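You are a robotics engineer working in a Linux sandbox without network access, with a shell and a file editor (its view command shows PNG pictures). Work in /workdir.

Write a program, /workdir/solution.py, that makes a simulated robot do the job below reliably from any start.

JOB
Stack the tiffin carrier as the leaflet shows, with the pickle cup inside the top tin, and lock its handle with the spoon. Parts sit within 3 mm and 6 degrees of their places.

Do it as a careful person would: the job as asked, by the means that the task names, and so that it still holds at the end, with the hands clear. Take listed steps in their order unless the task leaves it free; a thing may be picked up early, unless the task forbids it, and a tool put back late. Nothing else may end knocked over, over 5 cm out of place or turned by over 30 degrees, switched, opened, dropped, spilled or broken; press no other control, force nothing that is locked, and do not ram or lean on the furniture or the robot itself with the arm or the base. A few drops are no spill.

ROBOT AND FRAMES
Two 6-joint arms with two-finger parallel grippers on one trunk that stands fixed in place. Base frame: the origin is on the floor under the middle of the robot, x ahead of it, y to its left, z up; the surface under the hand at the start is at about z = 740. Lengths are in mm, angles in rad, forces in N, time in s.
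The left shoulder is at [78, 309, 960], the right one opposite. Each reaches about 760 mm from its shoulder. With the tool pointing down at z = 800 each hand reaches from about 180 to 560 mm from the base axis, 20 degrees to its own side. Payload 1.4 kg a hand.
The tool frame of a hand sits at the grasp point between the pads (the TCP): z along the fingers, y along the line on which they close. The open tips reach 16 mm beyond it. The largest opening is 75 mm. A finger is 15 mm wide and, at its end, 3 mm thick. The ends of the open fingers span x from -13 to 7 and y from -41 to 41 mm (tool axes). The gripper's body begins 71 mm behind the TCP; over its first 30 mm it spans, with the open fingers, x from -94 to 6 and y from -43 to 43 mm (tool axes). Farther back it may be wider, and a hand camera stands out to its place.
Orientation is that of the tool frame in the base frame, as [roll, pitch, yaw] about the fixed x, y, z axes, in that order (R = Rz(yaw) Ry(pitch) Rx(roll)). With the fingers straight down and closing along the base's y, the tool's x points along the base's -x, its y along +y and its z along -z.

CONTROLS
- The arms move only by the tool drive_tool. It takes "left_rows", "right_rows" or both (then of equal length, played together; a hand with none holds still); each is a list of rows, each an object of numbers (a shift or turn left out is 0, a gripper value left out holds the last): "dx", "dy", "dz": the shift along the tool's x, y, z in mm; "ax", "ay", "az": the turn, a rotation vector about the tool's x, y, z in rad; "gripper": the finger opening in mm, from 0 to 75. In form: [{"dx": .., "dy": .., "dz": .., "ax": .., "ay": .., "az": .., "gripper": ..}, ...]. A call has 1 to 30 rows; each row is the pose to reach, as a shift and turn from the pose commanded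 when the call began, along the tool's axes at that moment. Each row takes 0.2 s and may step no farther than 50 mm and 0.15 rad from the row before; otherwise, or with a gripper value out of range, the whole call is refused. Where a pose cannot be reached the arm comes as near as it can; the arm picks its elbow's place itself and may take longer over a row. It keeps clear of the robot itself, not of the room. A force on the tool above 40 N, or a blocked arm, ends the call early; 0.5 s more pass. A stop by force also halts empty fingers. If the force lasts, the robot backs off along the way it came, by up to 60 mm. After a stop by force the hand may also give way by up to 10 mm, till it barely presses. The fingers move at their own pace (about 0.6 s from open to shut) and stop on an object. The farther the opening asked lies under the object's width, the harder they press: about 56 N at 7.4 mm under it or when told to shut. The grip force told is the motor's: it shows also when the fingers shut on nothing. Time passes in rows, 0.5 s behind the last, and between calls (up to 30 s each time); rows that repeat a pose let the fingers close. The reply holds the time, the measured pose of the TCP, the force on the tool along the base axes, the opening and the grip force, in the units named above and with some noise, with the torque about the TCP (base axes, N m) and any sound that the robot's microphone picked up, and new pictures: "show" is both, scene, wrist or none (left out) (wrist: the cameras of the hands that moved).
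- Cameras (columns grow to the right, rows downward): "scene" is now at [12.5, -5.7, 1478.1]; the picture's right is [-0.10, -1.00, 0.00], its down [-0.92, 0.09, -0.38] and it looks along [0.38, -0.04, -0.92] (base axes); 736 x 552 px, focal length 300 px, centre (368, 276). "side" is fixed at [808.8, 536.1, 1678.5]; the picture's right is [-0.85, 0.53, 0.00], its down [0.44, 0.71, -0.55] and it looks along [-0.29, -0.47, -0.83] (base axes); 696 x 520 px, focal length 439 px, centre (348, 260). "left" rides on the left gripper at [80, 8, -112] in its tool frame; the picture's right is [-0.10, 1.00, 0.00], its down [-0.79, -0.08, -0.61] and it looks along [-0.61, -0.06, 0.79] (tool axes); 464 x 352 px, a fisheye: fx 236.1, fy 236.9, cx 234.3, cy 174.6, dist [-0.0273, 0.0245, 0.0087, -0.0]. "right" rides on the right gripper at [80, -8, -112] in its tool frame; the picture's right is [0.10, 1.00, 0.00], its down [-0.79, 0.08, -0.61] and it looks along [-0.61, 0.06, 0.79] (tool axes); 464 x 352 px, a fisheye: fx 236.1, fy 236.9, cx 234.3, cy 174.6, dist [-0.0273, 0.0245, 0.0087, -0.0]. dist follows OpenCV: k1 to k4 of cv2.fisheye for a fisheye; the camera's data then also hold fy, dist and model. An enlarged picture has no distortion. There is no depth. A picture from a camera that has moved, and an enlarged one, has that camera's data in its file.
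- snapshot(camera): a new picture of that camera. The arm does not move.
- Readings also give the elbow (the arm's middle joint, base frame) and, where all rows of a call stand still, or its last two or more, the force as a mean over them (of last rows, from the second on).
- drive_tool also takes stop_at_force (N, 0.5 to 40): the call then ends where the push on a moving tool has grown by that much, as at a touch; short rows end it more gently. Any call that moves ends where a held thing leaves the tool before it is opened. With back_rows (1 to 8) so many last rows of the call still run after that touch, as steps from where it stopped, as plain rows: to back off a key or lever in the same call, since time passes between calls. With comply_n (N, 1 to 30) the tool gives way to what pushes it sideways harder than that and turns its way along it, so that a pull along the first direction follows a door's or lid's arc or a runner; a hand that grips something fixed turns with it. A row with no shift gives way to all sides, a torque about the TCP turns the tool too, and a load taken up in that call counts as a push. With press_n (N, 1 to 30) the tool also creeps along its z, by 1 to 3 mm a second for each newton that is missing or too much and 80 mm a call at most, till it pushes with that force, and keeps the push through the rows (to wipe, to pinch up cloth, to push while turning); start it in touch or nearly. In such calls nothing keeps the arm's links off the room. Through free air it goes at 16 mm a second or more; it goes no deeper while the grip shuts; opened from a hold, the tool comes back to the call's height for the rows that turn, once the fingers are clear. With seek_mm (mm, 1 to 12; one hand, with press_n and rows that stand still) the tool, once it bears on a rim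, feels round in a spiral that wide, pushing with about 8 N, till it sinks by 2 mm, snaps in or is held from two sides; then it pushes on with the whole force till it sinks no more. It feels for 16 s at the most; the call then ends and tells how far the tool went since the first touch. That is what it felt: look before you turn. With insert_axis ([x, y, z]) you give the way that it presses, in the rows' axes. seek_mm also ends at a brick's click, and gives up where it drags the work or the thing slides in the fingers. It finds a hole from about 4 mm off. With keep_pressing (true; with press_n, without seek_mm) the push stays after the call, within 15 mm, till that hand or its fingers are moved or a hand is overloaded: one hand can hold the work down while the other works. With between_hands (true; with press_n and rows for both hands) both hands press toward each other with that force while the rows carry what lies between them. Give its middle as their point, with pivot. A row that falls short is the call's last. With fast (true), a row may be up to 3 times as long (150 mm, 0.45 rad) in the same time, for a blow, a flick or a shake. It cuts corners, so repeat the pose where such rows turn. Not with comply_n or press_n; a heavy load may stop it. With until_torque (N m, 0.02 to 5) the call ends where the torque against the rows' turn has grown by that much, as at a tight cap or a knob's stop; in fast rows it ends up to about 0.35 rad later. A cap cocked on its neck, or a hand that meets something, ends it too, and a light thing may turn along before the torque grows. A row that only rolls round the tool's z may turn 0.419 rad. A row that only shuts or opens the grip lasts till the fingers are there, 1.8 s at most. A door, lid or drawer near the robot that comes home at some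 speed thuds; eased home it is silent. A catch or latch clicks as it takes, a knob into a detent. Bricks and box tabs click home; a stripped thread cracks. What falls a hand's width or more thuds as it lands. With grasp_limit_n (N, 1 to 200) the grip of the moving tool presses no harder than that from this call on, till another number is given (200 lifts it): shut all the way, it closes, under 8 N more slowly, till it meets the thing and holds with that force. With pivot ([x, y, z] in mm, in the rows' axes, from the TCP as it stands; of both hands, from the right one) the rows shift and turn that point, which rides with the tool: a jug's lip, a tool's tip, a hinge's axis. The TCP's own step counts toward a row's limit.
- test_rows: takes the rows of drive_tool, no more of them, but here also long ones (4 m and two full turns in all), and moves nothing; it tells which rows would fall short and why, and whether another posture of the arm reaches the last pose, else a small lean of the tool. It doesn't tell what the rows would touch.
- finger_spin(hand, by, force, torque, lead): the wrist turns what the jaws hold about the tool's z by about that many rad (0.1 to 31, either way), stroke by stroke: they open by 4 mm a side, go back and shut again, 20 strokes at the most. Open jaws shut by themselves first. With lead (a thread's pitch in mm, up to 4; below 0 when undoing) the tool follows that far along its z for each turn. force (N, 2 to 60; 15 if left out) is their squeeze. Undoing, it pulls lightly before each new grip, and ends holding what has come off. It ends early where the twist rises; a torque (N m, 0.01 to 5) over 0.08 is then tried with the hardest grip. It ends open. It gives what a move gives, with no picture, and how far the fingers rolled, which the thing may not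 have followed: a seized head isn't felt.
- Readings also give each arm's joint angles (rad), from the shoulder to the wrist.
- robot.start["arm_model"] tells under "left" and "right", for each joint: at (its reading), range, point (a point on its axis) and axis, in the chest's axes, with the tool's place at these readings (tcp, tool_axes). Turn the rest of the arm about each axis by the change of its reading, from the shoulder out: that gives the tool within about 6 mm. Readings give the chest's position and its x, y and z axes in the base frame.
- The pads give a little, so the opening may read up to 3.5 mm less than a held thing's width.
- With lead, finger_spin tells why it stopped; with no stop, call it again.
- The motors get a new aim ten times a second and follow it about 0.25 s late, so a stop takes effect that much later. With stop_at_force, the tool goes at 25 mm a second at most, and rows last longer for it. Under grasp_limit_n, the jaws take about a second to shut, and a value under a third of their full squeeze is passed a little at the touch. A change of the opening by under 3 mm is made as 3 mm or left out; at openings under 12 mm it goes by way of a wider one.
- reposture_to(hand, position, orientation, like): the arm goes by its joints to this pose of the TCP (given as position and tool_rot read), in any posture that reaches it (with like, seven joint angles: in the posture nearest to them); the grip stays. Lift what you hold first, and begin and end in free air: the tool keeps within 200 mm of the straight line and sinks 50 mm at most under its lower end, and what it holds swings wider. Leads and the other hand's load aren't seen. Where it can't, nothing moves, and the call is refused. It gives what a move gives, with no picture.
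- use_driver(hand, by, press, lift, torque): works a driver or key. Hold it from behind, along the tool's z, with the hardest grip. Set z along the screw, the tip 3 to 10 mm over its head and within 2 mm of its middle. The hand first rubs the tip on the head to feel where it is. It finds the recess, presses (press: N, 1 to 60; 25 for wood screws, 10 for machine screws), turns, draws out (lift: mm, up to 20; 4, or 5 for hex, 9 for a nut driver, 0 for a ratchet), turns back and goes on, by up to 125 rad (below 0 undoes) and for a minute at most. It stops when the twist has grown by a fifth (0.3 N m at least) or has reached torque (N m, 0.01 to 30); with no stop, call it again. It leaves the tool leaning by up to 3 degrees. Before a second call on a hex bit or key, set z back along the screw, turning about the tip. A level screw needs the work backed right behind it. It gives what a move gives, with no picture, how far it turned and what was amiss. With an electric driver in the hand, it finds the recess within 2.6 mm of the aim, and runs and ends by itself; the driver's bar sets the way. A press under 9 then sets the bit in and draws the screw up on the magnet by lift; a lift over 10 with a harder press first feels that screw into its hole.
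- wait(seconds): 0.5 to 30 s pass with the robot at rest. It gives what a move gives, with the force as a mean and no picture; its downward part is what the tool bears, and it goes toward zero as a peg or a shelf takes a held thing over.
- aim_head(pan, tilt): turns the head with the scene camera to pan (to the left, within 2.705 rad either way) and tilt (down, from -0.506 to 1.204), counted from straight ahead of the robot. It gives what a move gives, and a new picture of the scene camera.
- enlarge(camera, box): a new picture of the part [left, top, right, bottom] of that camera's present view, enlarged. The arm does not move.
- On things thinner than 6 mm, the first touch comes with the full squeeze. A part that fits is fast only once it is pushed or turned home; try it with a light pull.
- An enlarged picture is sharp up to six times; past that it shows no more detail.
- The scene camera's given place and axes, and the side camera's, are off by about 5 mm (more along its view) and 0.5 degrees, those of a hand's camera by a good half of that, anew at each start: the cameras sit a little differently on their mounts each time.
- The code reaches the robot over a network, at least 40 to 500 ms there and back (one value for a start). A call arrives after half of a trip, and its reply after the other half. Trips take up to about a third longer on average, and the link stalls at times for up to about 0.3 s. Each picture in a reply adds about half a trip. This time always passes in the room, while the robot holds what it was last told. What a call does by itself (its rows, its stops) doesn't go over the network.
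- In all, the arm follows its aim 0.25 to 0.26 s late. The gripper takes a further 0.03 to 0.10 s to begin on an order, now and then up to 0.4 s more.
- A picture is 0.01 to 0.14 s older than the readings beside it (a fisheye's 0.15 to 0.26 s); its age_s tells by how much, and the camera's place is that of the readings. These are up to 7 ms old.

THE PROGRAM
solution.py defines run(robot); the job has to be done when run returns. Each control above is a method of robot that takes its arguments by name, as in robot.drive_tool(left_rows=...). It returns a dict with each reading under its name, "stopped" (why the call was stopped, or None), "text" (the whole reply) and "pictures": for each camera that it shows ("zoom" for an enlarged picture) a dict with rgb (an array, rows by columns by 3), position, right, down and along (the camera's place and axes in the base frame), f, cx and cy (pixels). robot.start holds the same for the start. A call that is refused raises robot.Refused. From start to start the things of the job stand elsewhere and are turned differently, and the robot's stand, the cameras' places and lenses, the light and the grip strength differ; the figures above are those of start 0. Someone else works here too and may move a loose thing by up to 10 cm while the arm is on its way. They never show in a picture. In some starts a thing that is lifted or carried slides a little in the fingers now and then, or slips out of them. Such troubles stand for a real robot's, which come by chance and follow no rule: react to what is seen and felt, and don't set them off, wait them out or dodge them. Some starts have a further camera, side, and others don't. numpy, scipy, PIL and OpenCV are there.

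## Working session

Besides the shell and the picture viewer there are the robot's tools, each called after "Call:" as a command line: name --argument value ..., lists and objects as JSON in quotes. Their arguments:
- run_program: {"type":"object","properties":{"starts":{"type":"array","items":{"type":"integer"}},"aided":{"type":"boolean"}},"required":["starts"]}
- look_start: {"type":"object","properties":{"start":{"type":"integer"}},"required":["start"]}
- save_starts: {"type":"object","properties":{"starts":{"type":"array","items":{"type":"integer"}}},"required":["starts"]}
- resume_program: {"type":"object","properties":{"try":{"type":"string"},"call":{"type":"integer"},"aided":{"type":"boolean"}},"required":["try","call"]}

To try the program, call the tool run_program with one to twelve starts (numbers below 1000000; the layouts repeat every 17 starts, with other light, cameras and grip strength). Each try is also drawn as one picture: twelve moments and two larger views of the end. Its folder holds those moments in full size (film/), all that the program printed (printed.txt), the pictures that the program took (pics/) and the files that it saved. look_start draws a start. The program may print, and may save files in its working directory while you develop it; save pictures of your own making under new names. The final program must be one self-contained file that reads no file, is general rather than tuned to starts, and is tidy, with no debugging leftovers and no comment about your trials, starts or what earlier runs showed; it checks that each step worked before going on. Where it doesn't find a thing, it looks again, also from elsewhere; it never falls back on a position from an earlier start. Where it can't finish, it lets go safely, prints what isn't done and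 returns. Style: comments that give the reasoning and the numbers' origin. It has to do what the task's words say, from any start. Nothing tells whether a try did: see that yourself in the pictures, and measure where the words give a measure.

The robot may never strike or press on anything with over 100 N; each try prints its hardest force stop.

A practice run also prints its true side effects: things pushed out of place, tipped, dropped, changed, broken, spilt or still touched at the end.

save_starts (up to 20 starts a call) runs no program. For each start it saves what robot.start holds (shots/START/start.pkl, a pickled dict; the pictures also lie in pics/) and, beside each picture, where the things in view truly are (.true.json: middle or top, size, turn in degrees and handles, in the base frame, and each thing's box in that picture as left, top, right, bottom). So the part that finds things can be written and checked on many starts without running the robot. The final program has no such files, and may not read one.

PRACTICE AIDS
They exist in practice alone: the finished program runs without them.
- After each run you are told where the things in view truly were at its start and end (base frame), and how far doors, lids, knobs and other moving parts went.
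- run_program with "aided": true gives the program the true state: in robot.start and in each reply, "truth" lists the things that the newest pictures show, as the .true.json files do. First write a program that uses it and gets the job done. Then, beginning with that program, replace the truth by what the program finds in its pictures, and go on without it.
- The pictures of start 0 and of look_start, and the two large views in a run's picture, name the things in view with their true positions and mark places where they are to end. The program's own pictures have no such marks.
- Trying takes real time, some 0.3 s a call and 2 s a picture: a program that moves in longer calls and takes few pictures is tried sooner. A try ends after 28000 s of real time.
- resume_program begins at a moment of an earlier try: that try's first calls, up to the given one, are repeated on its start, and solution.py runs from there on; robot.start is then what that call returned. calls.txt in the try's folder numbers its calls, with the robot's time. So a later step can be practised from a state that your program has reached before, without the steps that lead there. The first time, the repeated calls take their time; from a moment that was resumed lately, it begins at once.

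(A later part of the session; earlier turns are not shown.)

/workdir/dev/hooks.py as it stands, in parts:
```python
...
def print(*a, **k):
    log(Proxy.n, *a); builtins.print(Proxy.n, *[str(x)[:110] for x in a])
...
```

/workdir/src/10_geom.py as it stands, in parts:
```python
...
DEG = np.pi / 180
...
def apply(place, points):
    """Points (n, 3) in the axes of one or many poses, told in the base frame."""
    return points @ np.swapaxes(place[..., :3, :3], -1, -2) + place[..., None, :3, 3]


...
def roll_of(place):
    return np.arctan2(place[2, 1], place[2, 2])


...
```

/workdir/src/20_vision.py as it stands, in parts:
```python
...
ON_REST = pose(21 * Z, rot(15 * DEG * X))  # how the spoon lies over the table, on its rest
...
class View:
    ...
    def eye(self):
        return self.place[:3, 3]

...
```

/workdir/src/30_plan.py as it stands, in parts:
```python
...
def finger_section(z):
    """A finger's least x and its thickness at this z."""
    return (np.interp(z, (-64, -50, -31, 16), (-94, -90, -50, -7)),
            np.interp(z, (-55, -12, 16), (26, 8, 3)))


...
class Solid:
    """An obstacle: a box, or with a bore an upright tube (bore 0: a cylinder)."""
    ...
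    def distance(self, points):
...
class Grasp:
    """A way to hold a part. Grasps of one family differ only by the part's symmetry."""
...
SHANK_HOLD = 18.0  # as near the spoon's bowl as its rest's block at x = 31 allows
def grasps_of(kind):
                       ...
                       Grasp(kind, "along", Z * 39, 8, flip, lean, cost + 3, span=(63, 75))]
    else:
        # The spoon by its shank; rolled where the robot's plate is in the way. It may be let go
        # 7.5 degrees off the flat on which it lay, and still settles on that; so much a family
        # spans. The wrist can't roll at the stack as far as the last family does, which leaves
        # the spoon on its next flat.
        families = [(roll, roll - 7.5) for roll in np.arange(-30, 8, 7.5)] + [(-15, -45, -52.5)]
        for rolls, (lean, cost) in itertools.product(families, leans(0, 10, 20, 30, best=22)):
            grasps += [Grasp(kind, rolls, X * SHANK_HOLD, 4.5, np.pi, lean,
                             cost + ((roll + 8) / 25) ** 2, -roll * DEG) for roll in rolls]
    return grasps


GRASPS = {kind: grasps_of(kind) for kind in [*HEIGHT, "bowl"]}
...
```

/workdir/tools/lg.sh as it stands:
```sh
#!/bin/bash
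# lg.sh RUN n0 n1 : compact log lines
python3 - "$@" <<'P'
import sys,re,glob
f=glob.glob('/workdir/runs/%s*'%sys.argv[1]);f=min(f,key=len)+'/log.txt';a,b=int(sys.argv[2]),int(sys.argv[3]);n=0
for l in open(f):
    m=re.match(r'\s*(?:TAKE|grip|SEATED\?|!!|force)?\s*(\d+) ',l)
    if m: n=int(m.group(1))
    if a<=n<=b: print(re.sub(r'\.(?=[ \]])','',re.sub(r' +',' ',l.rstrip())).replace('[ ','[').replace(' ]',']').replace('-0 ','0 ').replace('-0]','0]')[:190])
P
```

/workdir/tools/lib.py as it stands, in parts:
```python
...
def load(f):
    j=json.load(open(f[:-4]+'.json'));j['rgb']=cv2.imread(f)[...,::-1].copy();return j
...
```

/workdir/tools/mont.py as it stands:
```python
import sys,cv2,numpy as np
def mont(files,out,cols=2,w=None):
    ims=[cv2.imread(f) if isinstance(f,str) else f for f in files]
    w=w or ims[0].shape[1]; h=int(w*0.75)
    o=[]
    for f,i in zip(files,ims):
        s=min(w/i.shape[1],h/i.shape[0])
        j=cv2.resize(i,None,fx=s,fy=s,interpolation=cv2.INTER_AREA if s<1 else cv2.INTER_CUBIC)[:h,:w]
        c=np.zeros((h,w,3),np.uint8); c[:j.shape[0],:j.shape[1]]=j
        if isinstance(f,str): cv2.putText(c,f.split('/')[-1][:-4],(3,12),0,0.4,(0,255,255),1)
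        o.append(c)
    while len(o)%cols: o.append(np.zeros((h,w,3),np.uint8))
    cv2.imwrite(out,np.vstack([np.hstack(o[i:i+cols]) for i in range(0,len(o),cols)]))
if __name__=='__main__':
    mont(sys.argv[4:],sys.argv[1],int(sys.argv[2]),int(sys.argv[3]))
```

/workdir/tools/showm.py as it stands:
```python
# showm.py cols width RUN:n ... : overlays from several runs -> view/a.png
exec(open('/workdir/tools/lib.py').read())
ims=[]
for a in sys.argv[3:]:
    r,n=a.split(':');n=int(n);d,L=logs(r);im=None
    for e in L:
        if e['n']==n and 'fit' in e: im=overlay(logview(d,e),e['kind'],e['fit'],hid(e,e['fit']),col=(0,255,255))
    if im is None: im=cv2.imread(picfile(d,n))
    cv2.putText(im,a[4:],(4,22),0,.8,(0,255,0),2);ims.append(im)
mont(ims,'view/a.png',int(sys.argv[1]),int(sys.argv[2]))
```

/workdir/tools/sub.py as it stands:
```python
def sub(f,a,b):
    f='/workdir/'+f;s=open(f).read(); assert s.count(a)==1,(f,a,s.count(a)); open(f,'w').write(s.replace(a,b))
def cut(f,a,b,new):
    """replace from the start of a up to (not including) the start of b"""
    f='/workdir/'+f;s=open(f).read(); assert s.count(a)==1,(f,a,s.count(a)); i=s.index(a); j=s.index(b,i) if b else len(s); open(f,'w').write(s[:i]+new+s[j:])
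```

```bash
cd /workdir; tools/lg.sh 050_start161 490 640 | grep -v -E "spoon_in_posts|examine" | cut -c1-170 | awk '/test/{t++; if ($0 !~ /meet/) next} {print}' | head -90; tools/lg.sh 050_start156 205 240 | cut -c1-150
```

```text
 490 sight_part handle 0.84/0.52 [357.1 9.9 893.9] t2.3 y-93 d[-4.8 13.2 5.4] r[2.2 0.4 1.5] F[-2 -3 -1]
TAKE 493 t=754 spoon right [190.3 197.5 761] -> [357.7 -71.5 899.2] lean 30 cost 2.8 [-15 -45 -52.5]
 grip 494 15 -> 15.3 shift [0.2 -0.5 -0.3] skew [-0.2 0 -0.1] sag [0.1 -0.4 -0.4 -0.1 0.1 0.1] F [1.5 -0.2 0.7]
 496 sight_part spoon on table 0.93/0.77 [174.5 222.4 771.3] t15.9 y-89 d[-15.8 25 10.3] r[2.6 -0.7 1.1] F[-3 -3 1]
 503 sight_part spoon on table 0.97/0.97 [189.2 199 762.3] t15.0 y-91 d[-1.1 1.5 1.3] r[0.3 0 -0.2] F[4 4 -2]
 506 sight_part spoon on table 0.97/0.97 [191.9 197.3 761.4] t15.0 y-91 d[1.6 -0.2 0.4] r[0.1 0 -0.2] F[1 4 -2]
 515 sight_part spoon on table 0.94/0.89 [187.2 198.6 760.2] t15.1 y-90 d[-3 1.1 -0.8] r[-0.1 -0.1 0.3] F[-1 -4 4]
 524 sight_part spoon on table 0.95/0.90 [189.8 198.2 761] t15.0 y-91 d[-0.5 0.7 0] r[0 0 -0.2] F[4 0 6]
 533 sight_part spoon on table 0.95/0.86 [189.5 198.9 760.6] t14.9 y-90 d[-0.8 1.5 -0.4] r[0.1 0.1 0] F[0 -5 6]
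 542 sight_part spoon on table 0.95/0.80 [188.9 200.6 761.3] t15.1 y-90 d[-1.3 3.2 0.3] r[0 -0.1 0] F[2 -1 6]
 551 sight_part spoon on table 0.94/0.79 [189.3 200.5 760.8] t15.0 y-90 d[-1 3.1 -0.2] r[0.1 0 -0.1] F[2 -2 7]
551 Trying again: the fingers don't get round the spoon
 test 556 right hand would fall short: row 3, 4, 5 (row 3: the arm would meet the robot's body; short by 37.0 mm and 0.0 rad; another posture of the arm reaches
 test 557 right hand would fall short: row 3, 4, 5 (row 3: the arm would meet the robot's body; short by 29.0 mm and 0.0 rad; another posture of the arm reaches
 test 558 right hand would fall short: row 3, 4, 5 (row 3: the arm would meet the robot's body; short by 24.0 mm and 0.0 rad; another posture of the arm reaches
 test 559 right hand would fall short: row 3 (row 3: the arm would meet the robot's body; short by 20.0 mm and 0.0 rad; another posture of the arm reaches the l
 grip 569 75 -> 75.1 shift [0 0 0] skew [0 0 0] sag [5.7 11 3.1 -7.6 -11 7.2] F [1.8 0.8 1.2]
 571 sight_part handle 0.73/0.44 [356.8 10.1 895.1] t3.0 y-92 d[-5 13.4 6.5] r[2.8 0.9 1.8] F[-1 -2 -1]
TAKE 574 t=849 spoon right [189.8 201.3 761] -> [357.7 -71.5 899.2] lean 30 cost 4.5 [-15 -45 -52.5]
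 grip 575 15 -> 14.6 shift [0.1 -0.4 -0.4] skew [-0.2 -0.1 -0.1] sag [1.4 2.8 0.8 -1.9 -2.8 1.8] F [1 0.3 -0.2]
 577 sight_part spoon on table 0.94/0.59 [171.2 231 771.6] t16.7 y-89 d[-18.6 29.7 10.6] r[2.4 -1.5 1.3] F[-4 -4 0]
 580 sight_part spoon on table 0.96/0.96 [187.2 203.3 762.6] t14.1 y-91 d[-2.6 2 1.6] r[0.4 0.9 -0.3] F[-1 -5 1]
 589 sight_part spoon on table 0.96/0.96 [190.6 201.1 761.8] t14.9 y-91 d[0.8 -0.2 0.8] r[0.1 0.1 0] F[0 -1 -1]
 598 sight_part spoon on table 0.89/0.88 [189.2 201.2 760.6] t15.1 y-91 d[-0.6 -0.1 -0.4] r[0.2 -0.1 -0.4] F[1 1 1]
 607 sight_part spoon on table 0.88/0.86 [189.9 200.5 761.3] t15.2 y-91 d[0.1 -0.8 0.3] r[0 -0.2 -0.5] F[1 0 -1]
 616 sight_part spoon on table 0.88/0.84 [189.8 201.5 761.1] t15.1 y-91 d[0 0.2 0.1] r[0.1 -0.1 -0.1] F[2 4 -1]
 625 sight_part spoon on table 0.89/0.85 [190.2 200.8 761.2] t15.0 y-91 d[0.4 -0.5 0.2] r[0 0 -0.2] F[2 2 -2]
 634 sight_part spoon on table 0.87/0.86 [189.6 201 760.7] t14.9 y-91 d[-0.2 -0.3 -0.3] r[0 0.1 -0.2] F[-1 -1 -1]
 grip 636 0 -> 3.7 shift [20.6 -28.7 -10.6] skew [-3.2 0.7 0.5] sag [-2.6 1.4 -1.5 -1.3 0.6 2.4] F [2.2 3 -0.1]
 in hand off [0.4 0 -0.5] [0 0 0]
 207 watch tin 0.95/0.85 [373.2 15.5 936.6] t6.2 y-91 d[-0.4 14.5 -5.9] r[4.7 2.3 0.9] F[4 -2 1]
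 207 watch frame 0.85/0.55 [371 -1 740] t0.2 y-92 d[-0.1 0 0] r[0 0 0] F[4 -2 1]
 212 watch tin 0.94/0.85 [370.2 -1.8 918.9] t0.5 y-92 d[-1 -2 -1.4] r[0.1 0.2 -0.1] F[-1 0 -1]
 212 watch frame 0.85/0.47 [371 -1 740] t0.2 y-92 d[0 0 0] r[0 0 0] F[-1 0 -1]
 215 watch tin 0.95/0.86 [371.8 -0.1 923.6] t0.2 y-92 d[1.4 0.7 0.1] r[0 -0.1 0.1] F[-3 1 -2]
 215 watch frame 0.84/0.47 [371 -1 740] t0.2 y-92 d[0 0 0] r[0 0 -0.1] F[-3 1 -2]
 220 watch tin 0.95/0.85 [370 -0.2 896.6] t0.4 y-92 d[0.2 0.8 -0.2] r[0 0 0.1] F[1 0 -1]
 220 watch frame 0.87/0.44 [371.1 -0.9 740] t0.2 y-92 d[0 0.1 0] r[0 0 -0.1] F[1 0 -1]
 223 watch tin 0.95/0.84 [370.5 -1.3 894] t0.3 y-92 d[-0.7 -0.8 0] r[-0.1 0 -0.1] F[-3 2 -2]
 223 watch frame 0.85/0.43 [371.1 -0.9 740] t0.2 y-92 d[0 0 0] r[0 0 0] F[-3 2 -2]
 228 watch tin 0.95/0.84 [371.7 -3 889.7] t1.2 y-92 d[0.8 0.5 0.5] r[-0.2 0.4 0.3] F[1 1 2]
 228 watch frame 0.83/0.42 [371.3 -1.3 740] t0.2 y-92 d[0.2 -0.4 0] r[0 0 -0.1] F[1 1 2]
 233 watch tin 0.95/0.85 [371.7 -6.1 889.2] t1.5 y-92 d[0 -0.5 0.8] r[-0.2 0.3 0.2] F[2 -1 4]
 233 watch frame 0.60/0.30 [372 -2.2 740] t0.2 y-92 d[0.7 -0.9 0] r[0 0 -0.1] F[2 -1 4]
233 Trying again: the tin doesn't line up with its place
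```

View /workdir/runs/050_start161/film.png

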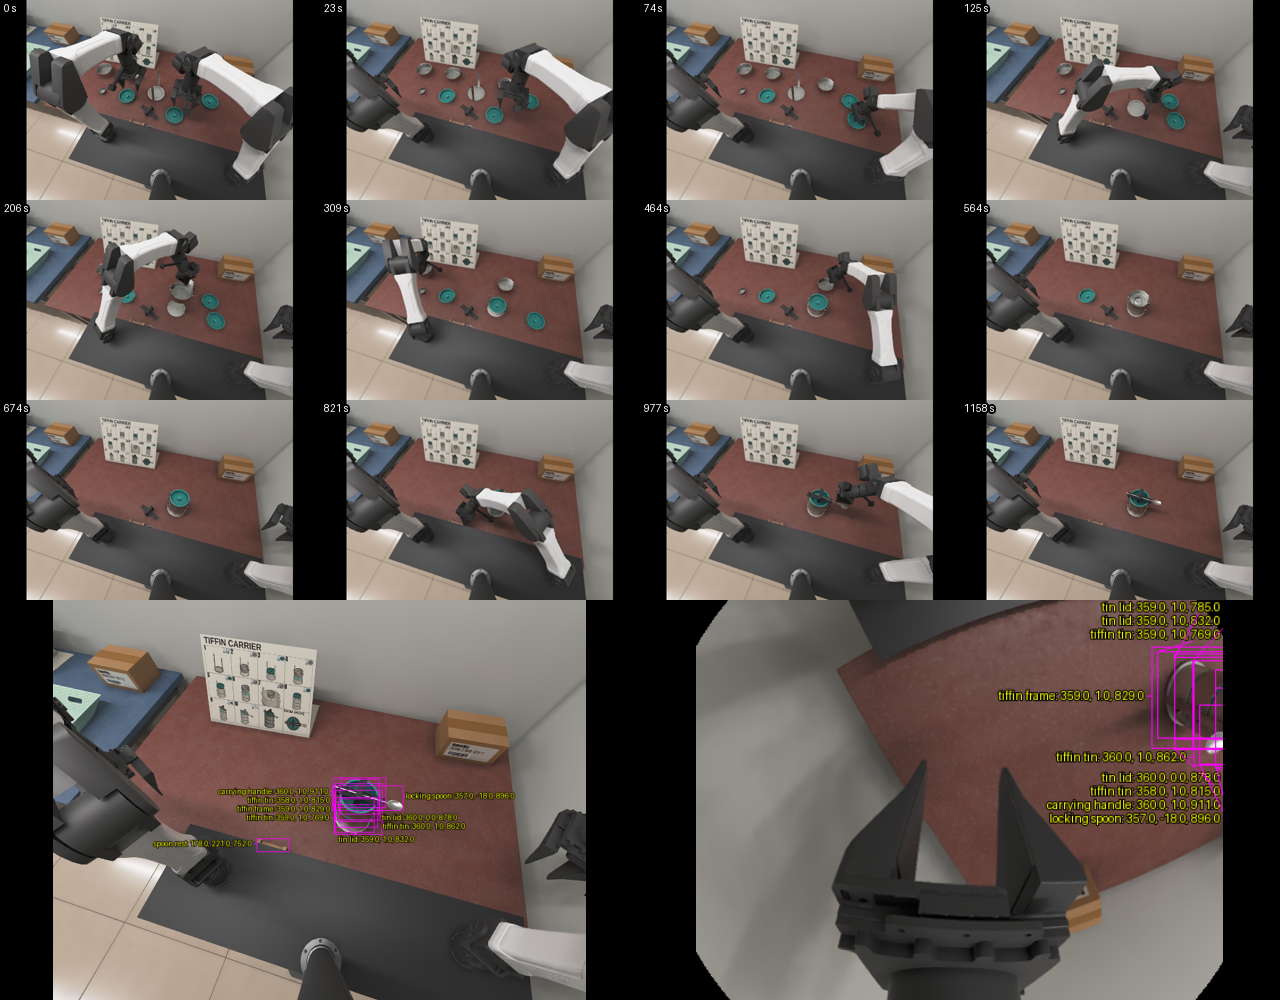

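```bash
cd /workdir; python3 tools/showm.py 3 520 050_start161:524 050_start161:551 050_start161:634 | tail -1; awk 'length>100{print FILENAME": "FNR": "length}' src/*.py; python3 -m pyflakes solution.py 2>&1 | head
```

```text
src/20_vision.py: 108: 101
src/20_vision.py: 165: 102
src/20_vision.py: 184: 106
src/30_plan.py: 42: 101
src/30_plan.py: 293: 101
src/40_arm.py: 106: 102
src/60_job.py: 109: 101
src/60_job.py: 239: 102
src/60_job.py: 279: 101
src/60_job.py: 532: 104
src/60_job.py: 572: 101
python3.13: No module named pyflakes
```

View /workdir/view/a.png

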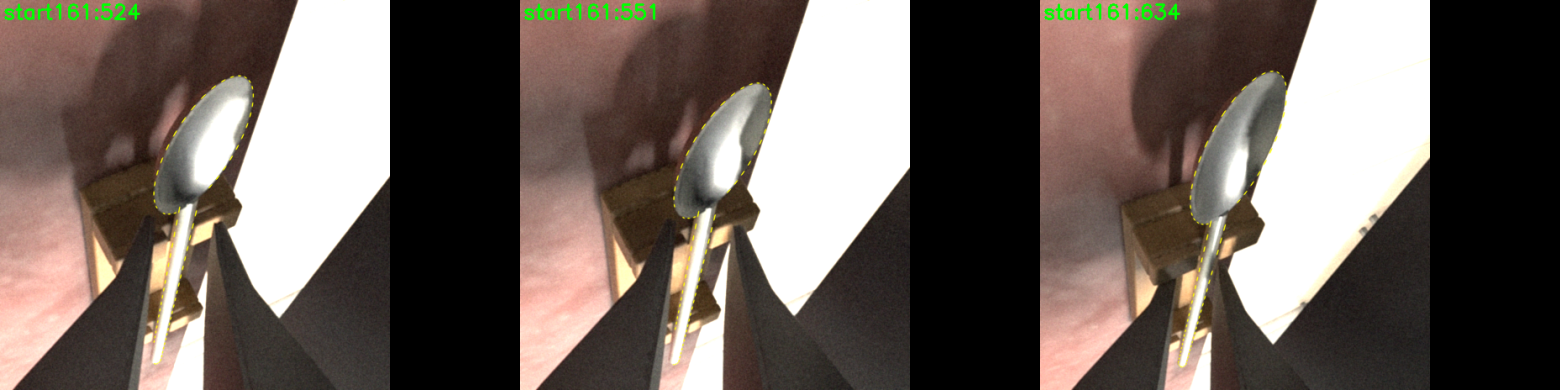

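```bash
cd /workdir; cat > tools/t_block.py <<'E'
exec(open('/workdir/tools/lib.py').read())
import json
for f in glob.glob('shots/0/pics/*scene.true.json'):
    T=json.load(open(f)); T=T if isinstance(T,list) else T.get('things',T)
    print([ (t['size'],t['centre']) for t in T if 'rest' in t['name']])
print(ON_REST)
pts=[]
for z in np.arange(-30,16.1,1):
    back,th=finger_section(z)
    pts+=[(5,s*(7.5+t),z) for s in (-1,1) for t in (0,th/2,th)]
pts=np.array(pts)
for half in (12,15):
  B=Solid(np.eye(4),(38,0,12),(6,half,12)); print('half',half)
  seen=set()
  for g in GRASPS['spoon']:
    T=ON_REST@g.tool; r=np.arctan2(T[1,2],-T[2,2])/DEG
    key=(round(r),round(g.lean/DEG))
    seen.add((*key,round(float(B.distance(apply(T,pts)).min()),1)))
  for r in sorted({s[0] for s in seen}): print('  ',r,[s[2] for s in sorted(seen) if s[0]==r])
E
python3 tools/t_block.py; for d in runs/050_* runs/046_*; do grep "TAKE.*spoon" $d/log.txt | head -1 | sed 's/.*lean/lean/' | sed "s|^|$d |"; done
```

```text
[([100.0, 40.0, 24.0], [315.0, 78.0, 752.0])]
[[ 1.   0.   0.   0. ]
 [ 0.   1.  -0.3  0. ]
 [ 0.   0.3  1.  21. ]
 [ 0.   0.   0.   1. ]]
half 12
   -38 [5.9, 5.2, 3.7]
   -37 [2.8]
   -30 [5.9, 5.4, 4.3, 3.6]
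   -23 [5.5, 4.5]
   -22 [5.9, 4.0]
   -15 [5.9, 5.8, 5.0, 4.7]
   -8 [5.9]
   -7 [6.1, 5.5, 5.4]
   0 [5.9, 6.3, 6.0, 6.1]
   8 [5.9, 6.1, 5.5, 5.4]
   15 [5.9, 5.8, 5.0, 4.7]
   22 [5.9, 5.5]
   23 [4.5, 4.0]
half 15
   -38 [5.9, 4.8, 3.1]
   -37 [2.0]
   -30 [5.9, 5.2, 3.7, 2.7]
   -23 [5.4, 4.1]
   -22 [5.9, 3.5]
   -15 [5.9, 5.7, 4.8, 4.3]
   -8 [5.9]
   -7 [6.0, 5.4, 5.3]
   0 [5.9, 6.3, 6.0, 6.1]
   8 [5.9, 6.0, 5.4, 5.3]
   15 [5.9, 5.7, 4.8, 4.3]
   22 [5.9, 5.4]
   23 [4.1, 3.5]
runs/050_start149 lean 20 cost 4.6 [-22.5 -30. ]
runs/050_start150 lean 20 cost 1.9 [ -7.5 -15. ]
runs/050_start151 lean 10 cost 4.8 [-15.  -45.  -52.5]
runs/050_start152 lean 20 cost 2.6 [-15.  -22.5]
runs/050_start153 lean 20 cost 2.0 [ -7.5 -15. ]
runs/050_start154 lean 20 cost 2.3 [-15.  -45.  -52.5]
runs/050_start155 lean 20 cost 2.1 [-15.  -22.5]
runs/050_start156 lean 20 cost 2.1 [-15.  -22.5]
runs/050_start157 lean 30 cost 3.2 [-15.  -45.  -52.5]
runs/050_start159 lean 10 cost 5.5 [-30.  -37.5]
runs/050_start160 lean 20 cost 1.8 [ -7.5 -15. ]
runs/050_start161 lean 30 cost 2.8 [-15.  -45.  -52.5]
runs/046_start121 lean 20 cost 2.0 [ -7.5 -15. ]
runs/046_start122 lean 20 cost 2.2 [-15.  -22.5]
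runs/046_start123 lean 30 cost 3.1 [-15.  -45.  -52.5]
runs/046_start124 lean 20 cost 1.9 [ -7.5 -15. ]
runs/046_start125 lean 10 cost 5.3 [-30.  -37.5]
runs/046_start126 lean 20 cost 2.0 [ -7.5 -15. ]
runs/046_start127 lean 30 cost 4.3 [-15.  -45.  -52.5]
runs/046_start128 lean 20 cost 3.4 [-15.  -45.  -52.5]
runs/046_start129 lean 30 cost 2.8 [-22.5 -30. ]
runs/046_start130 lean 20 cost 2.3 [ -7.5 -15. ]
runs/046_start131 lean 30 cost 2.7 [-15.  -45.  -52.5]
runs/046_start132 lean 10 cost 6.4 [-30.  -37.5]
```

```bash
cd /workdir && python3 - <<'E'
exec(open('/workdir/tools/sub.py').read())
sub('src/30_plan.py','''            grasps += [Grasp(kind, rolls, X * SHANK_HOLD, 4.5, np.pi, lean,
                             cost + ((roll + 8) / 25) ** 2, -roll * DEG) for roll in rolls]
''','''            for roll in rolls:
                # So much nearer to the block does the lower finger come, if it leans as well.
                overhang = 9 * np.tan(lean) * abs(np.sin(roll * DEG + roll_of(ON_REST)))
                grasps.append(Grasp(kind, rolls, X * (SHANK_HOLD - overhang), 4.5, np.pi, lean,
                                    cost + ((roll + 8) / 25) ** 2, -roll * DEG))
''')
E
sed -n 1,322p src/20_vision.py
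```

```text
# ------------------------------------------------------------------- parts
# Sizes measured on enlarged pictures. A part's origin is the middle of its foot, with x
# along the posts, lugs or slots; the spoon's is the middle of its axis, x toward the bowl.

TABLE = 740.0
POST_X, POST_TOP = 58.3, 177.0
SILL, WINDOW = 155.0, 7.5  # the lower edge and the side of each post's square window
HEIGHT = {"frame": 8.0, "tin": 48.0, "lid": 20.0, "cup": 23.0, "handle": 46.0, "spoon": 7.0}
RADIUS = {"frame": 60.0, "tin": 55.0, "lid": 55.0, "cup": 23.0}
ROUND = ("lid", "cup")
SHANK_RADIUS, BOWL = 2.5, 79.0
ON_REST = pose(21 * Z, rot(15 * DEG * X))  # how the spoon lies over the table, on its rest
OFF_REST = pose(4.5 * Z, rot(-DEG * Y))

# Colour layers in which an edge is looked for; ANY takes a step either way in any of them.
PALE, TEAL, BRIGHT, BLACK, STEEL, GREY, ANY = range(7)

# An edge model is an array with a row for each sample: its point, half the stretch of edge
# that it stands for, the direction in which its layer falls, and the layer.


def edge_rows(points, along, falling, layer):
    points = np.atleast_2d(points)
    columns = [np.broadcast_to(v, points.shape) for v in (points, along, falling)]
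    return np.column_stack(columns + [np.full(len(points), layer)])


def ring(radius, z, layer, falling=1, count=60):
    angles = (np.arange(count) + 0.5) * 2 * np.pi / count
    out = np.column_stack([np.cos(angles), np.sin(angles), np.zeros(count)])
    along = np.cross(Z, out) * min(1.5, np.pi * radius / count)
    return edge_rows(out * radius + Z * z, along, out * falling, layer)


def line(a, b, falling, layer, count):
    a, b = np.asarray(a, float), np.asarray(b, float)
    shares = (np.arange(count) + 0.5) / count
    return edge_rows(a + np.outer(shares, b - a), (b - a) * 0.35 / count, falling, layer)


def toward(edges, eye):
    """For samples on an upright wall round the z axis: how squarely it faces the eye."""
    return np.sum(unit(edges[:, :2]) * unit(eye - edges[:, :3])[:, :2], axis=1)


def box_outline(middle, half, eye, layer, spacing, rounding=0.0, axes=(0, 1, 2)):
    """The edges of a box that form its outline as seen from the eye."""
    rows = [np.zeros((0, 10))]
    core = np.asarray(half, float) - rounding
    for axis, s, t in itertools.product(axes, (-1, 1), (-1, 1)):
        along, one, other = np.roll(np.eye(3), -axis, axis=0) * [[1], [s], [t]]
        centre = middle + (one + other) * core
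        if ((eye - centre) @ one > 0) != ((eye - centre) @ other > 0):
            out = unit(np.cross(along, eye - centre))
            out *= np.sign(out @ (one + other))
            centre = centre + rounding * out
            count = int(2 * core[axis] / spacing)
            if count:
                rows.append(line(centre - along * core, centre + along * core, out, layer, count))
    return np.vstack(rows)


def sight_meets_box(points, eye, middle, half):
    sight = points - eye
    sight[np.abs(sight) < 1e-9] = 1e-9
    a, b = (np.subtract(middle, half) - eye) / sight, (np.add(middle, half) - eye) / sight
    return np.minimum(a, b).max(axis=1) < np.maximum(a, b).min(axis=1)


def frame_edges(eye):
    rows = [EDGES["frame base"](eye)]
    for x in (-POST_X, POST_X):
        # The posts mirror the table, so their sides are faint; their flat tips shine.
        rows.append(box_outline(np.array([x, 0, 90]), (1.5, 7, 73), eye, ANY, 14, axes=(2,)))
        for s in (-1, 1):
            edge = x + 0.7 * s
            rows.append(line((edge, -3, POST_TOP), (edge, 3, POST_TOP), s * X, PALE, 3))
            rows.append(line((x - 0.5, 3 * s, POST_TOP), (x + 0.5, 3 * s, POST_TOP),
                             s * Y, PALE, 3))
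    return np.vstack(rows)


def radius_at_rim(edges, eye):
    """How far from a tin's axis the sight to each sample passes the height of its rim."""
    sight = eye - edges[:, :3]
    share = (HEIGHT["tin"] - edges[:, 2:3]) / np.maximum(sight[:, 2:], 1)
    return norm(edges[:, :2] + share * sight[:, :2])


def drawn_nearer(edges, eye):
    """Measured against the other parts, a tin's edges show 0.8 mm nearer than they are."""
    return edges + np.r_[0.8 * unit(eye[:2]), np.zeros(8)]


def tin_edges(eye):
    lugs = []
    for s, t in itertools.product((-1, 1), repeat=2):
        lugs.append(line((56 * s, 8.2 * t, 42), (64 * s, 8.2 * t, 42), -t * Y, PALE, 3))
        lugs.append(line((56 * s, 11.2 * t, 42), (64 * s, 11.2 * t, 42), t * Y, PALE, 3))
        lugs.append(line((64 * s, 8.2 * t, 42), (64 * s, 11.2 * t, 42), s * X, PALE, 1))
    lugs = np.vstack(lugs)
    return drawn_nearer(np.vstack([ring(RADIUS["tin"], HEIGHT["tin"], PALE, count=80),
                                   lugs[radius_at_rim(lugs, eye) > 56]]), eye)


def lowest_tin_edges(eye):
    """Its wall mirrors the frame's base and drowns the near rim; a dark step in its floor serves."""
    edges = tin_edges(eye)
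    step = np.vstack([ring(45, 5.7, BRIGHT, count=48), ring(46.1, 6.9, BRIGHT, -1, count=48)])
    return np.vstack([edges[(edges[:, 2] < HEIGHT["tin"]) | (toward(edges, eye) < 0.1)],
                      drawn_nearer(step[radius_at_rim(step, eye) < 51.5], eye)])


def lid_edges(eye):
    """The flange's top: against what lies behind it on the far side, else against shade."""
    far, near = ring(55.1, 20, TEAL), ring(55.2, 20, BRIGHT)
    inner, knob = ring(49.4, 20, BRIGHT, falling=-1, count=40), ring(10, 14.3, BRIGHT, count=16)
    return np.vstack([far[toward(far, eye) < 0.08], near[toward(near, eye) >= 0.08],
                      inner[toward(inner, eye) < -0.1], knob[toward(knob, eye) > 0.1]])


def seated_lid_edges(eye):
    """From low down, the tin's bright rim outshines the flange's top; its foot shows better."""
    far, near = ring(55.1, 20, TEAL), ring(55, 17.7, TEAL)
    inner, knob = ring(49.4, 20, BRIGHT, falling=-1, count=48), ring(10, 14.3, BRIGHT, count=16)
    return np.vstack([far[toward(far, eye) < 0], near[toward(near, eye) >= 0],
                      inner, knob[toward(knob, eye) > 0.1]])


def handle_edges(eye):
    boxes = [((0, 0, 2.5), (55, 13.8, 2.5), 0.5), ((0, 0, 2.5), (8.8, 31.9, 2.5), 0.5),
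             ((0, 0, 41.5), (8.8, 31.8, 4.5), 3.2)]
    for s in (-1, 1):
        boxes += [((65.85 * s, 0, 2.5), (4.85, 13.8, 2.5), 0.5),
                  ((0, 28.2 * s, 21), (8.8, 3.5, 17), 1.5)]
        boxes += [((58 * s, 10.9 * t, 2.5), (3, 2.9, 2.5), 0.5) for t in (-1, 1)]
    edges = np.vstack([box_outline(np.array(middle), half, eye, BLACK, 4.2, rounding)
                       for middle, half, rounding in boxes])
    beside = edges[:, :3] + 1.6 * edges[:, 6:9]
    covered = [sight_meets_box(beside, eye, middle, half) for middle, half, _ in boxes]
    edges = edges[~np.any(covered, axis=0)]
    # Only the arch's short ends tell the roll, so they weigh more.
    ends = edges[(np.abs(edges[:, 1]) > 25) & (edges[:, 3] != 0)]
    return np.vstack([edges, ends, ends])


def finger_edges(_):
    """The outline of the wide-open fingertips in their own hand's camera, in tool axes."""
    rows = []
    for s in (-1, 1):
        rows += [line((5, 38.2 * s, 16), (5, 40.4 * s, 16), Z, BLACK, 4),
                 line((5, 40.7 * s, 15), (5, 45.3 * s, -10), s * Y, BLACK, 8),
                 line((4, 37.75 * s, 16), (-7, 37.9 * s, 16), Z, BLACK, 3),
                 line((-10, 37.9 * s, 14), (-33.6, 37.9 * s, -20), -X, BLACK, 12)]
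    return np.vstack(rows)


def shank_edges(eye):
    rise = np.arctan2(eye[2], eye[1])
    across = np.array([0, -np.sin(rise), np.cos(rise)])
    rows = [line(-100 * X - 0.4 * across, -100 * X + 0.4 * across, -X, STEEL, 2)]
    for s in (-1, 1):
        side = np.vstack([line((-100, 0.7, 0), (-94, SHANK_RADIUS, 0), s * across, STEEL, 2),
                          line((-94, SHANK_RADIUS, 0), (56, SHANK_RADIUS, 0), s * across, STEEL, 22)])
        # The shank is a mirror. Seen squarely, it is grey only where it throws the sight above
        # the horizon; seen lengthwise, it is grey from side to side.
        lengthwise = np.abs(unit(eye - side[:, :3])[:, 0]) ** 3
        share = s * lengthwise + (1 - lengthwise) * np.sin((s + 1) * np.pi / 4 - rise / 2)
        for column in (1, 4):
            side[:, column:column + 2] = np.outer(side[:, column] * share, across[1:])
        rows.append(side)
    return np.vstack(rows)


def spoon_edges(eye):
    bowl = ring(1, 0.3, STEEL, count=36)
    bowl[:, :6] *= [21, 14, 1, 14, 9, 0]
    bowl[:, 0] += BOWL
    return np.vstack([shank_edges(eye), bowl[bowl[:, 0] > 59.5]])


def lying_spoon_edges(eye):
    """From close by, the top of the bowl's rim shows. Only the tip tells the pitch, so it weighs more."""
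    edges = spoon_edges(eye)
    edges[edges[:, 0] > 59.5, 2] = 1.2
    edges[:, 9] = GREY
    return np.vstack([edges, edges[:2], edges[:2]])


# A model's name begins with its part's kind.
EDGES = {"frame": frame_edges, "frame base": lambda _: ring(RADIUS["frame"], HEIGHT["frame"], PALE),
         "tin": tin_edges, "tin on frame": lowest_tin_edges,
         "lid": lid_edges, "lid in tin": seated_lid_edges,
         "cup": lambda _: ring(RADIUS["cup"], HEIGHT["cup"], PALE, count=48),
         "cup in tin": lambda _: ring(RADIUS["cup"], HEIGHT["cup"], BRIGHT, falling=-1, count=48),
         "handle": handle_edges, "spoon": spoon_edges, "spoon shank": shank_edges,
         "spoon on table": lying_spoon_edges, "fingers": finger_edges}

# ------------------------------------------------------------------ vision


def camera_place(picture):
    axes = np.column_stack([picture["right"], picture["down"], picture["along"]])
    return pose(picture["position"], Rotation.from_matrix(axes).as_matrix())


TABLE_COLOUR = np.array([100, 67, 60])  # a dull red, as the cameras show it on average


def is_table(rgb):
    r, g, b = np.moveaxis(rgb, -1, 0)
    return (g < 0.8 * r) & (g < 1.33 * b)


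def table_colour(rgb):
    table = rgb[::4, ::4][is_table(rgb[::4, ::4])]
    return np.median(table, axis=0) if len(table) > 200 else TABLE_COLOUR


def white_balance(picture):
    """The gains that take a camera's colour cast out, going by the table."""
    gains = TABLE_COLOUR / table_colour(picture["rgb"])
    return np.clip(gains / gains[0], 0.8, 1.2)


class View:
    """A picture without distortion, its camera's pose, and its colour layers."""

    def __init__(self, picture, place, gains):
        self.place, self.f = place, picture["f"]
        self.centre = np.array([picture["cx"], picture["cy"]]) - 0.5
        rgb = (picture["rgb"] * gains).astype(np.float32)
        self.size = np.array(rgb.shape[1::-1])
        # Exposure differs between cameras, so the table's red is brought to 100.
        self.table_colour = table_colour(rgb)
        rgb *= 100 / np.clip(self.table_colour[0], 60, 170)
        self.rgb = rgb
        r, g, b = np.moveaxis(rgb, -1, 0)
        light = np.maximum(r, g)
        tint = np.abs(r - g) / (light + 10)  # tells a black part from its shadow
        # A mirror may be white or nearly black, but it is greyer than table, wood and lids.
        # STEEL also counts its brightness, to tell it from the handle and the fingers.
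        tinge = np.abs(r - (g + b) / 2) / (light + 10)
        self.layers = np.dstack([1.3 * (g - 0.67 * r), 0.7 * (g - r), g, -0.35 * light - 100 * tint,
                                 25 * np.log(light + 10) - 130 * tinge, -150 * tinge])

    @property
    def eye(self):
        return self.place[:3, 3]

    def project(self, points):
        local = (points - self.eye) @ self.place[:3, :3]
        return self.centre + self.f * local[..., :2] / np.maximum(local[..., 2:], 1.0)

    def scale_at(self, point):
        """Pixels per millimetre."""
        return self.f / max((point - self.eye) @ self.place[:3, 2], 30.0)

    def shows_wood(self, points):
        """Wood is yellower than the table: its green is a fifth stronger against its blue."""
        _, g, b = (sample(cv2.blur(self.rgb, (5, 5)), self.project(points)) / self.table_colour).T
        return g > 1.09 * b

    def covered(self, pixels, bodies):
        """Which pixels lie outside the picture or within the outline of a convex body."""
        hidden = np.any((pixels < 2) | (pixels > self.size - 3), axis=1)
        for body in bodies:
            hidden |= inside_hull(pixels, self.project(body))
        return hidden


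def inside_hull(points, corners):
    hull = cv2.convexHull(corners.astype(np.float32))[:, 0]
    sides, offsets = np.roll(hull, -1, axis=0) - hull, points[:, None] - hull
    return np.all(sides[:, 0] * offsets[..., 1] >= sides[:, 1] * offsets[..., 0], axis=1)


def sample(image, pixels):
    flat = pixels.reshape(pixels.shape[0], -1, 2).astype(np.float32)
    values = cv2.remap(image, flat, None, cv2.INTER_LINEAR, borderMode=cv2.BORDER_REPLICATE)
    return values.reshape(pixels.shape[:-1] + image.shape[2:])


class Drawn:
    """The edges of a part at a pose as a view would show them, less what bodies hide."""

    def __init__(self, kind, place, view, bodies=()):
        edges = EDGES[kind]((view.eye - place[:3, 3]) @ place[:3, :3])
        self.total = len(edges)
        edges = edges[~view.covered(view.project(apply(place, edges[:, :3])), bodies)]
        self.points, self.layer = apply(place, edges[:, :3]), edges[:, 9].astype(int)
        self.pixels = view.project(self.points)
        self.along = view.project(self.points + edges[:, 3:6] @ place[:3, :3].T) - self.pixels
        falling = view.project(self.points + 0.1 * edges[:, 6:9] @ place[:3, :3].T) - self.pixels
        normal = unit(self.along[:, ::-1] * [1, -1])
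        self.normal = normal * np.sign(np.sum(normal * falling, axis=1))[:, None]


def find_steps(view, drawn, reach):
    """Offset (px) and height of the likeliest step across each sample; height 0 if none."""
    pitch, blur = 0.5, 0.9
    kernel = np.arange(-5, 6) * pitch
    kernel = -kernel * np.exp(-0.5 * (kernel / blur) ** 2)
    kernel /= kernel[kernel > 0].sum()
    count = int(reach / pitch) + 7
    offsets = np.arange(-count, count + 1) * pitch
    pixels = (drawn.pixels[:, None, None] + offsets[:, None] * drawn.normal[:, None, None]
              + np.linspace(-1, 1, 7)[:, None, None] * drawn.along[:, None, None])
    profile = sample(view.layers, pixels).mean(axis=1)
    fall = np.lib.stride_tricks.sliding_window_view(profile, len(kernel), axis=1) @ kernel
    fall = np.dstack([fall, 1.5 * norm(fall[..., :STEEL])])
    rows = np.arange(len(fall))
    fall, offsets = fall[rows, :, drawn.layer], offsets[6:-6]
    before, here, after = fall[:, :-2], fall[:, 1:-1], fall[:, 2:]
    peaks = np.where((here >= before) & (here > after) & (here > 6), here, 0)
    best = np.argmax(np.sqrt(peaks) * np.exp(-0.5 * (offsets / reach) ** 2), axis=1)
    a, b, c = before[rows, best], here[rows, best], after[rows, best]
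    fraction = np.clip(0.5 * (c - a) / np.maximum(2 * b - a - c, 1e-6), -0.5, 0.5)
    return offsets[best] + pitch * fraction, peaks[rows, best]
```

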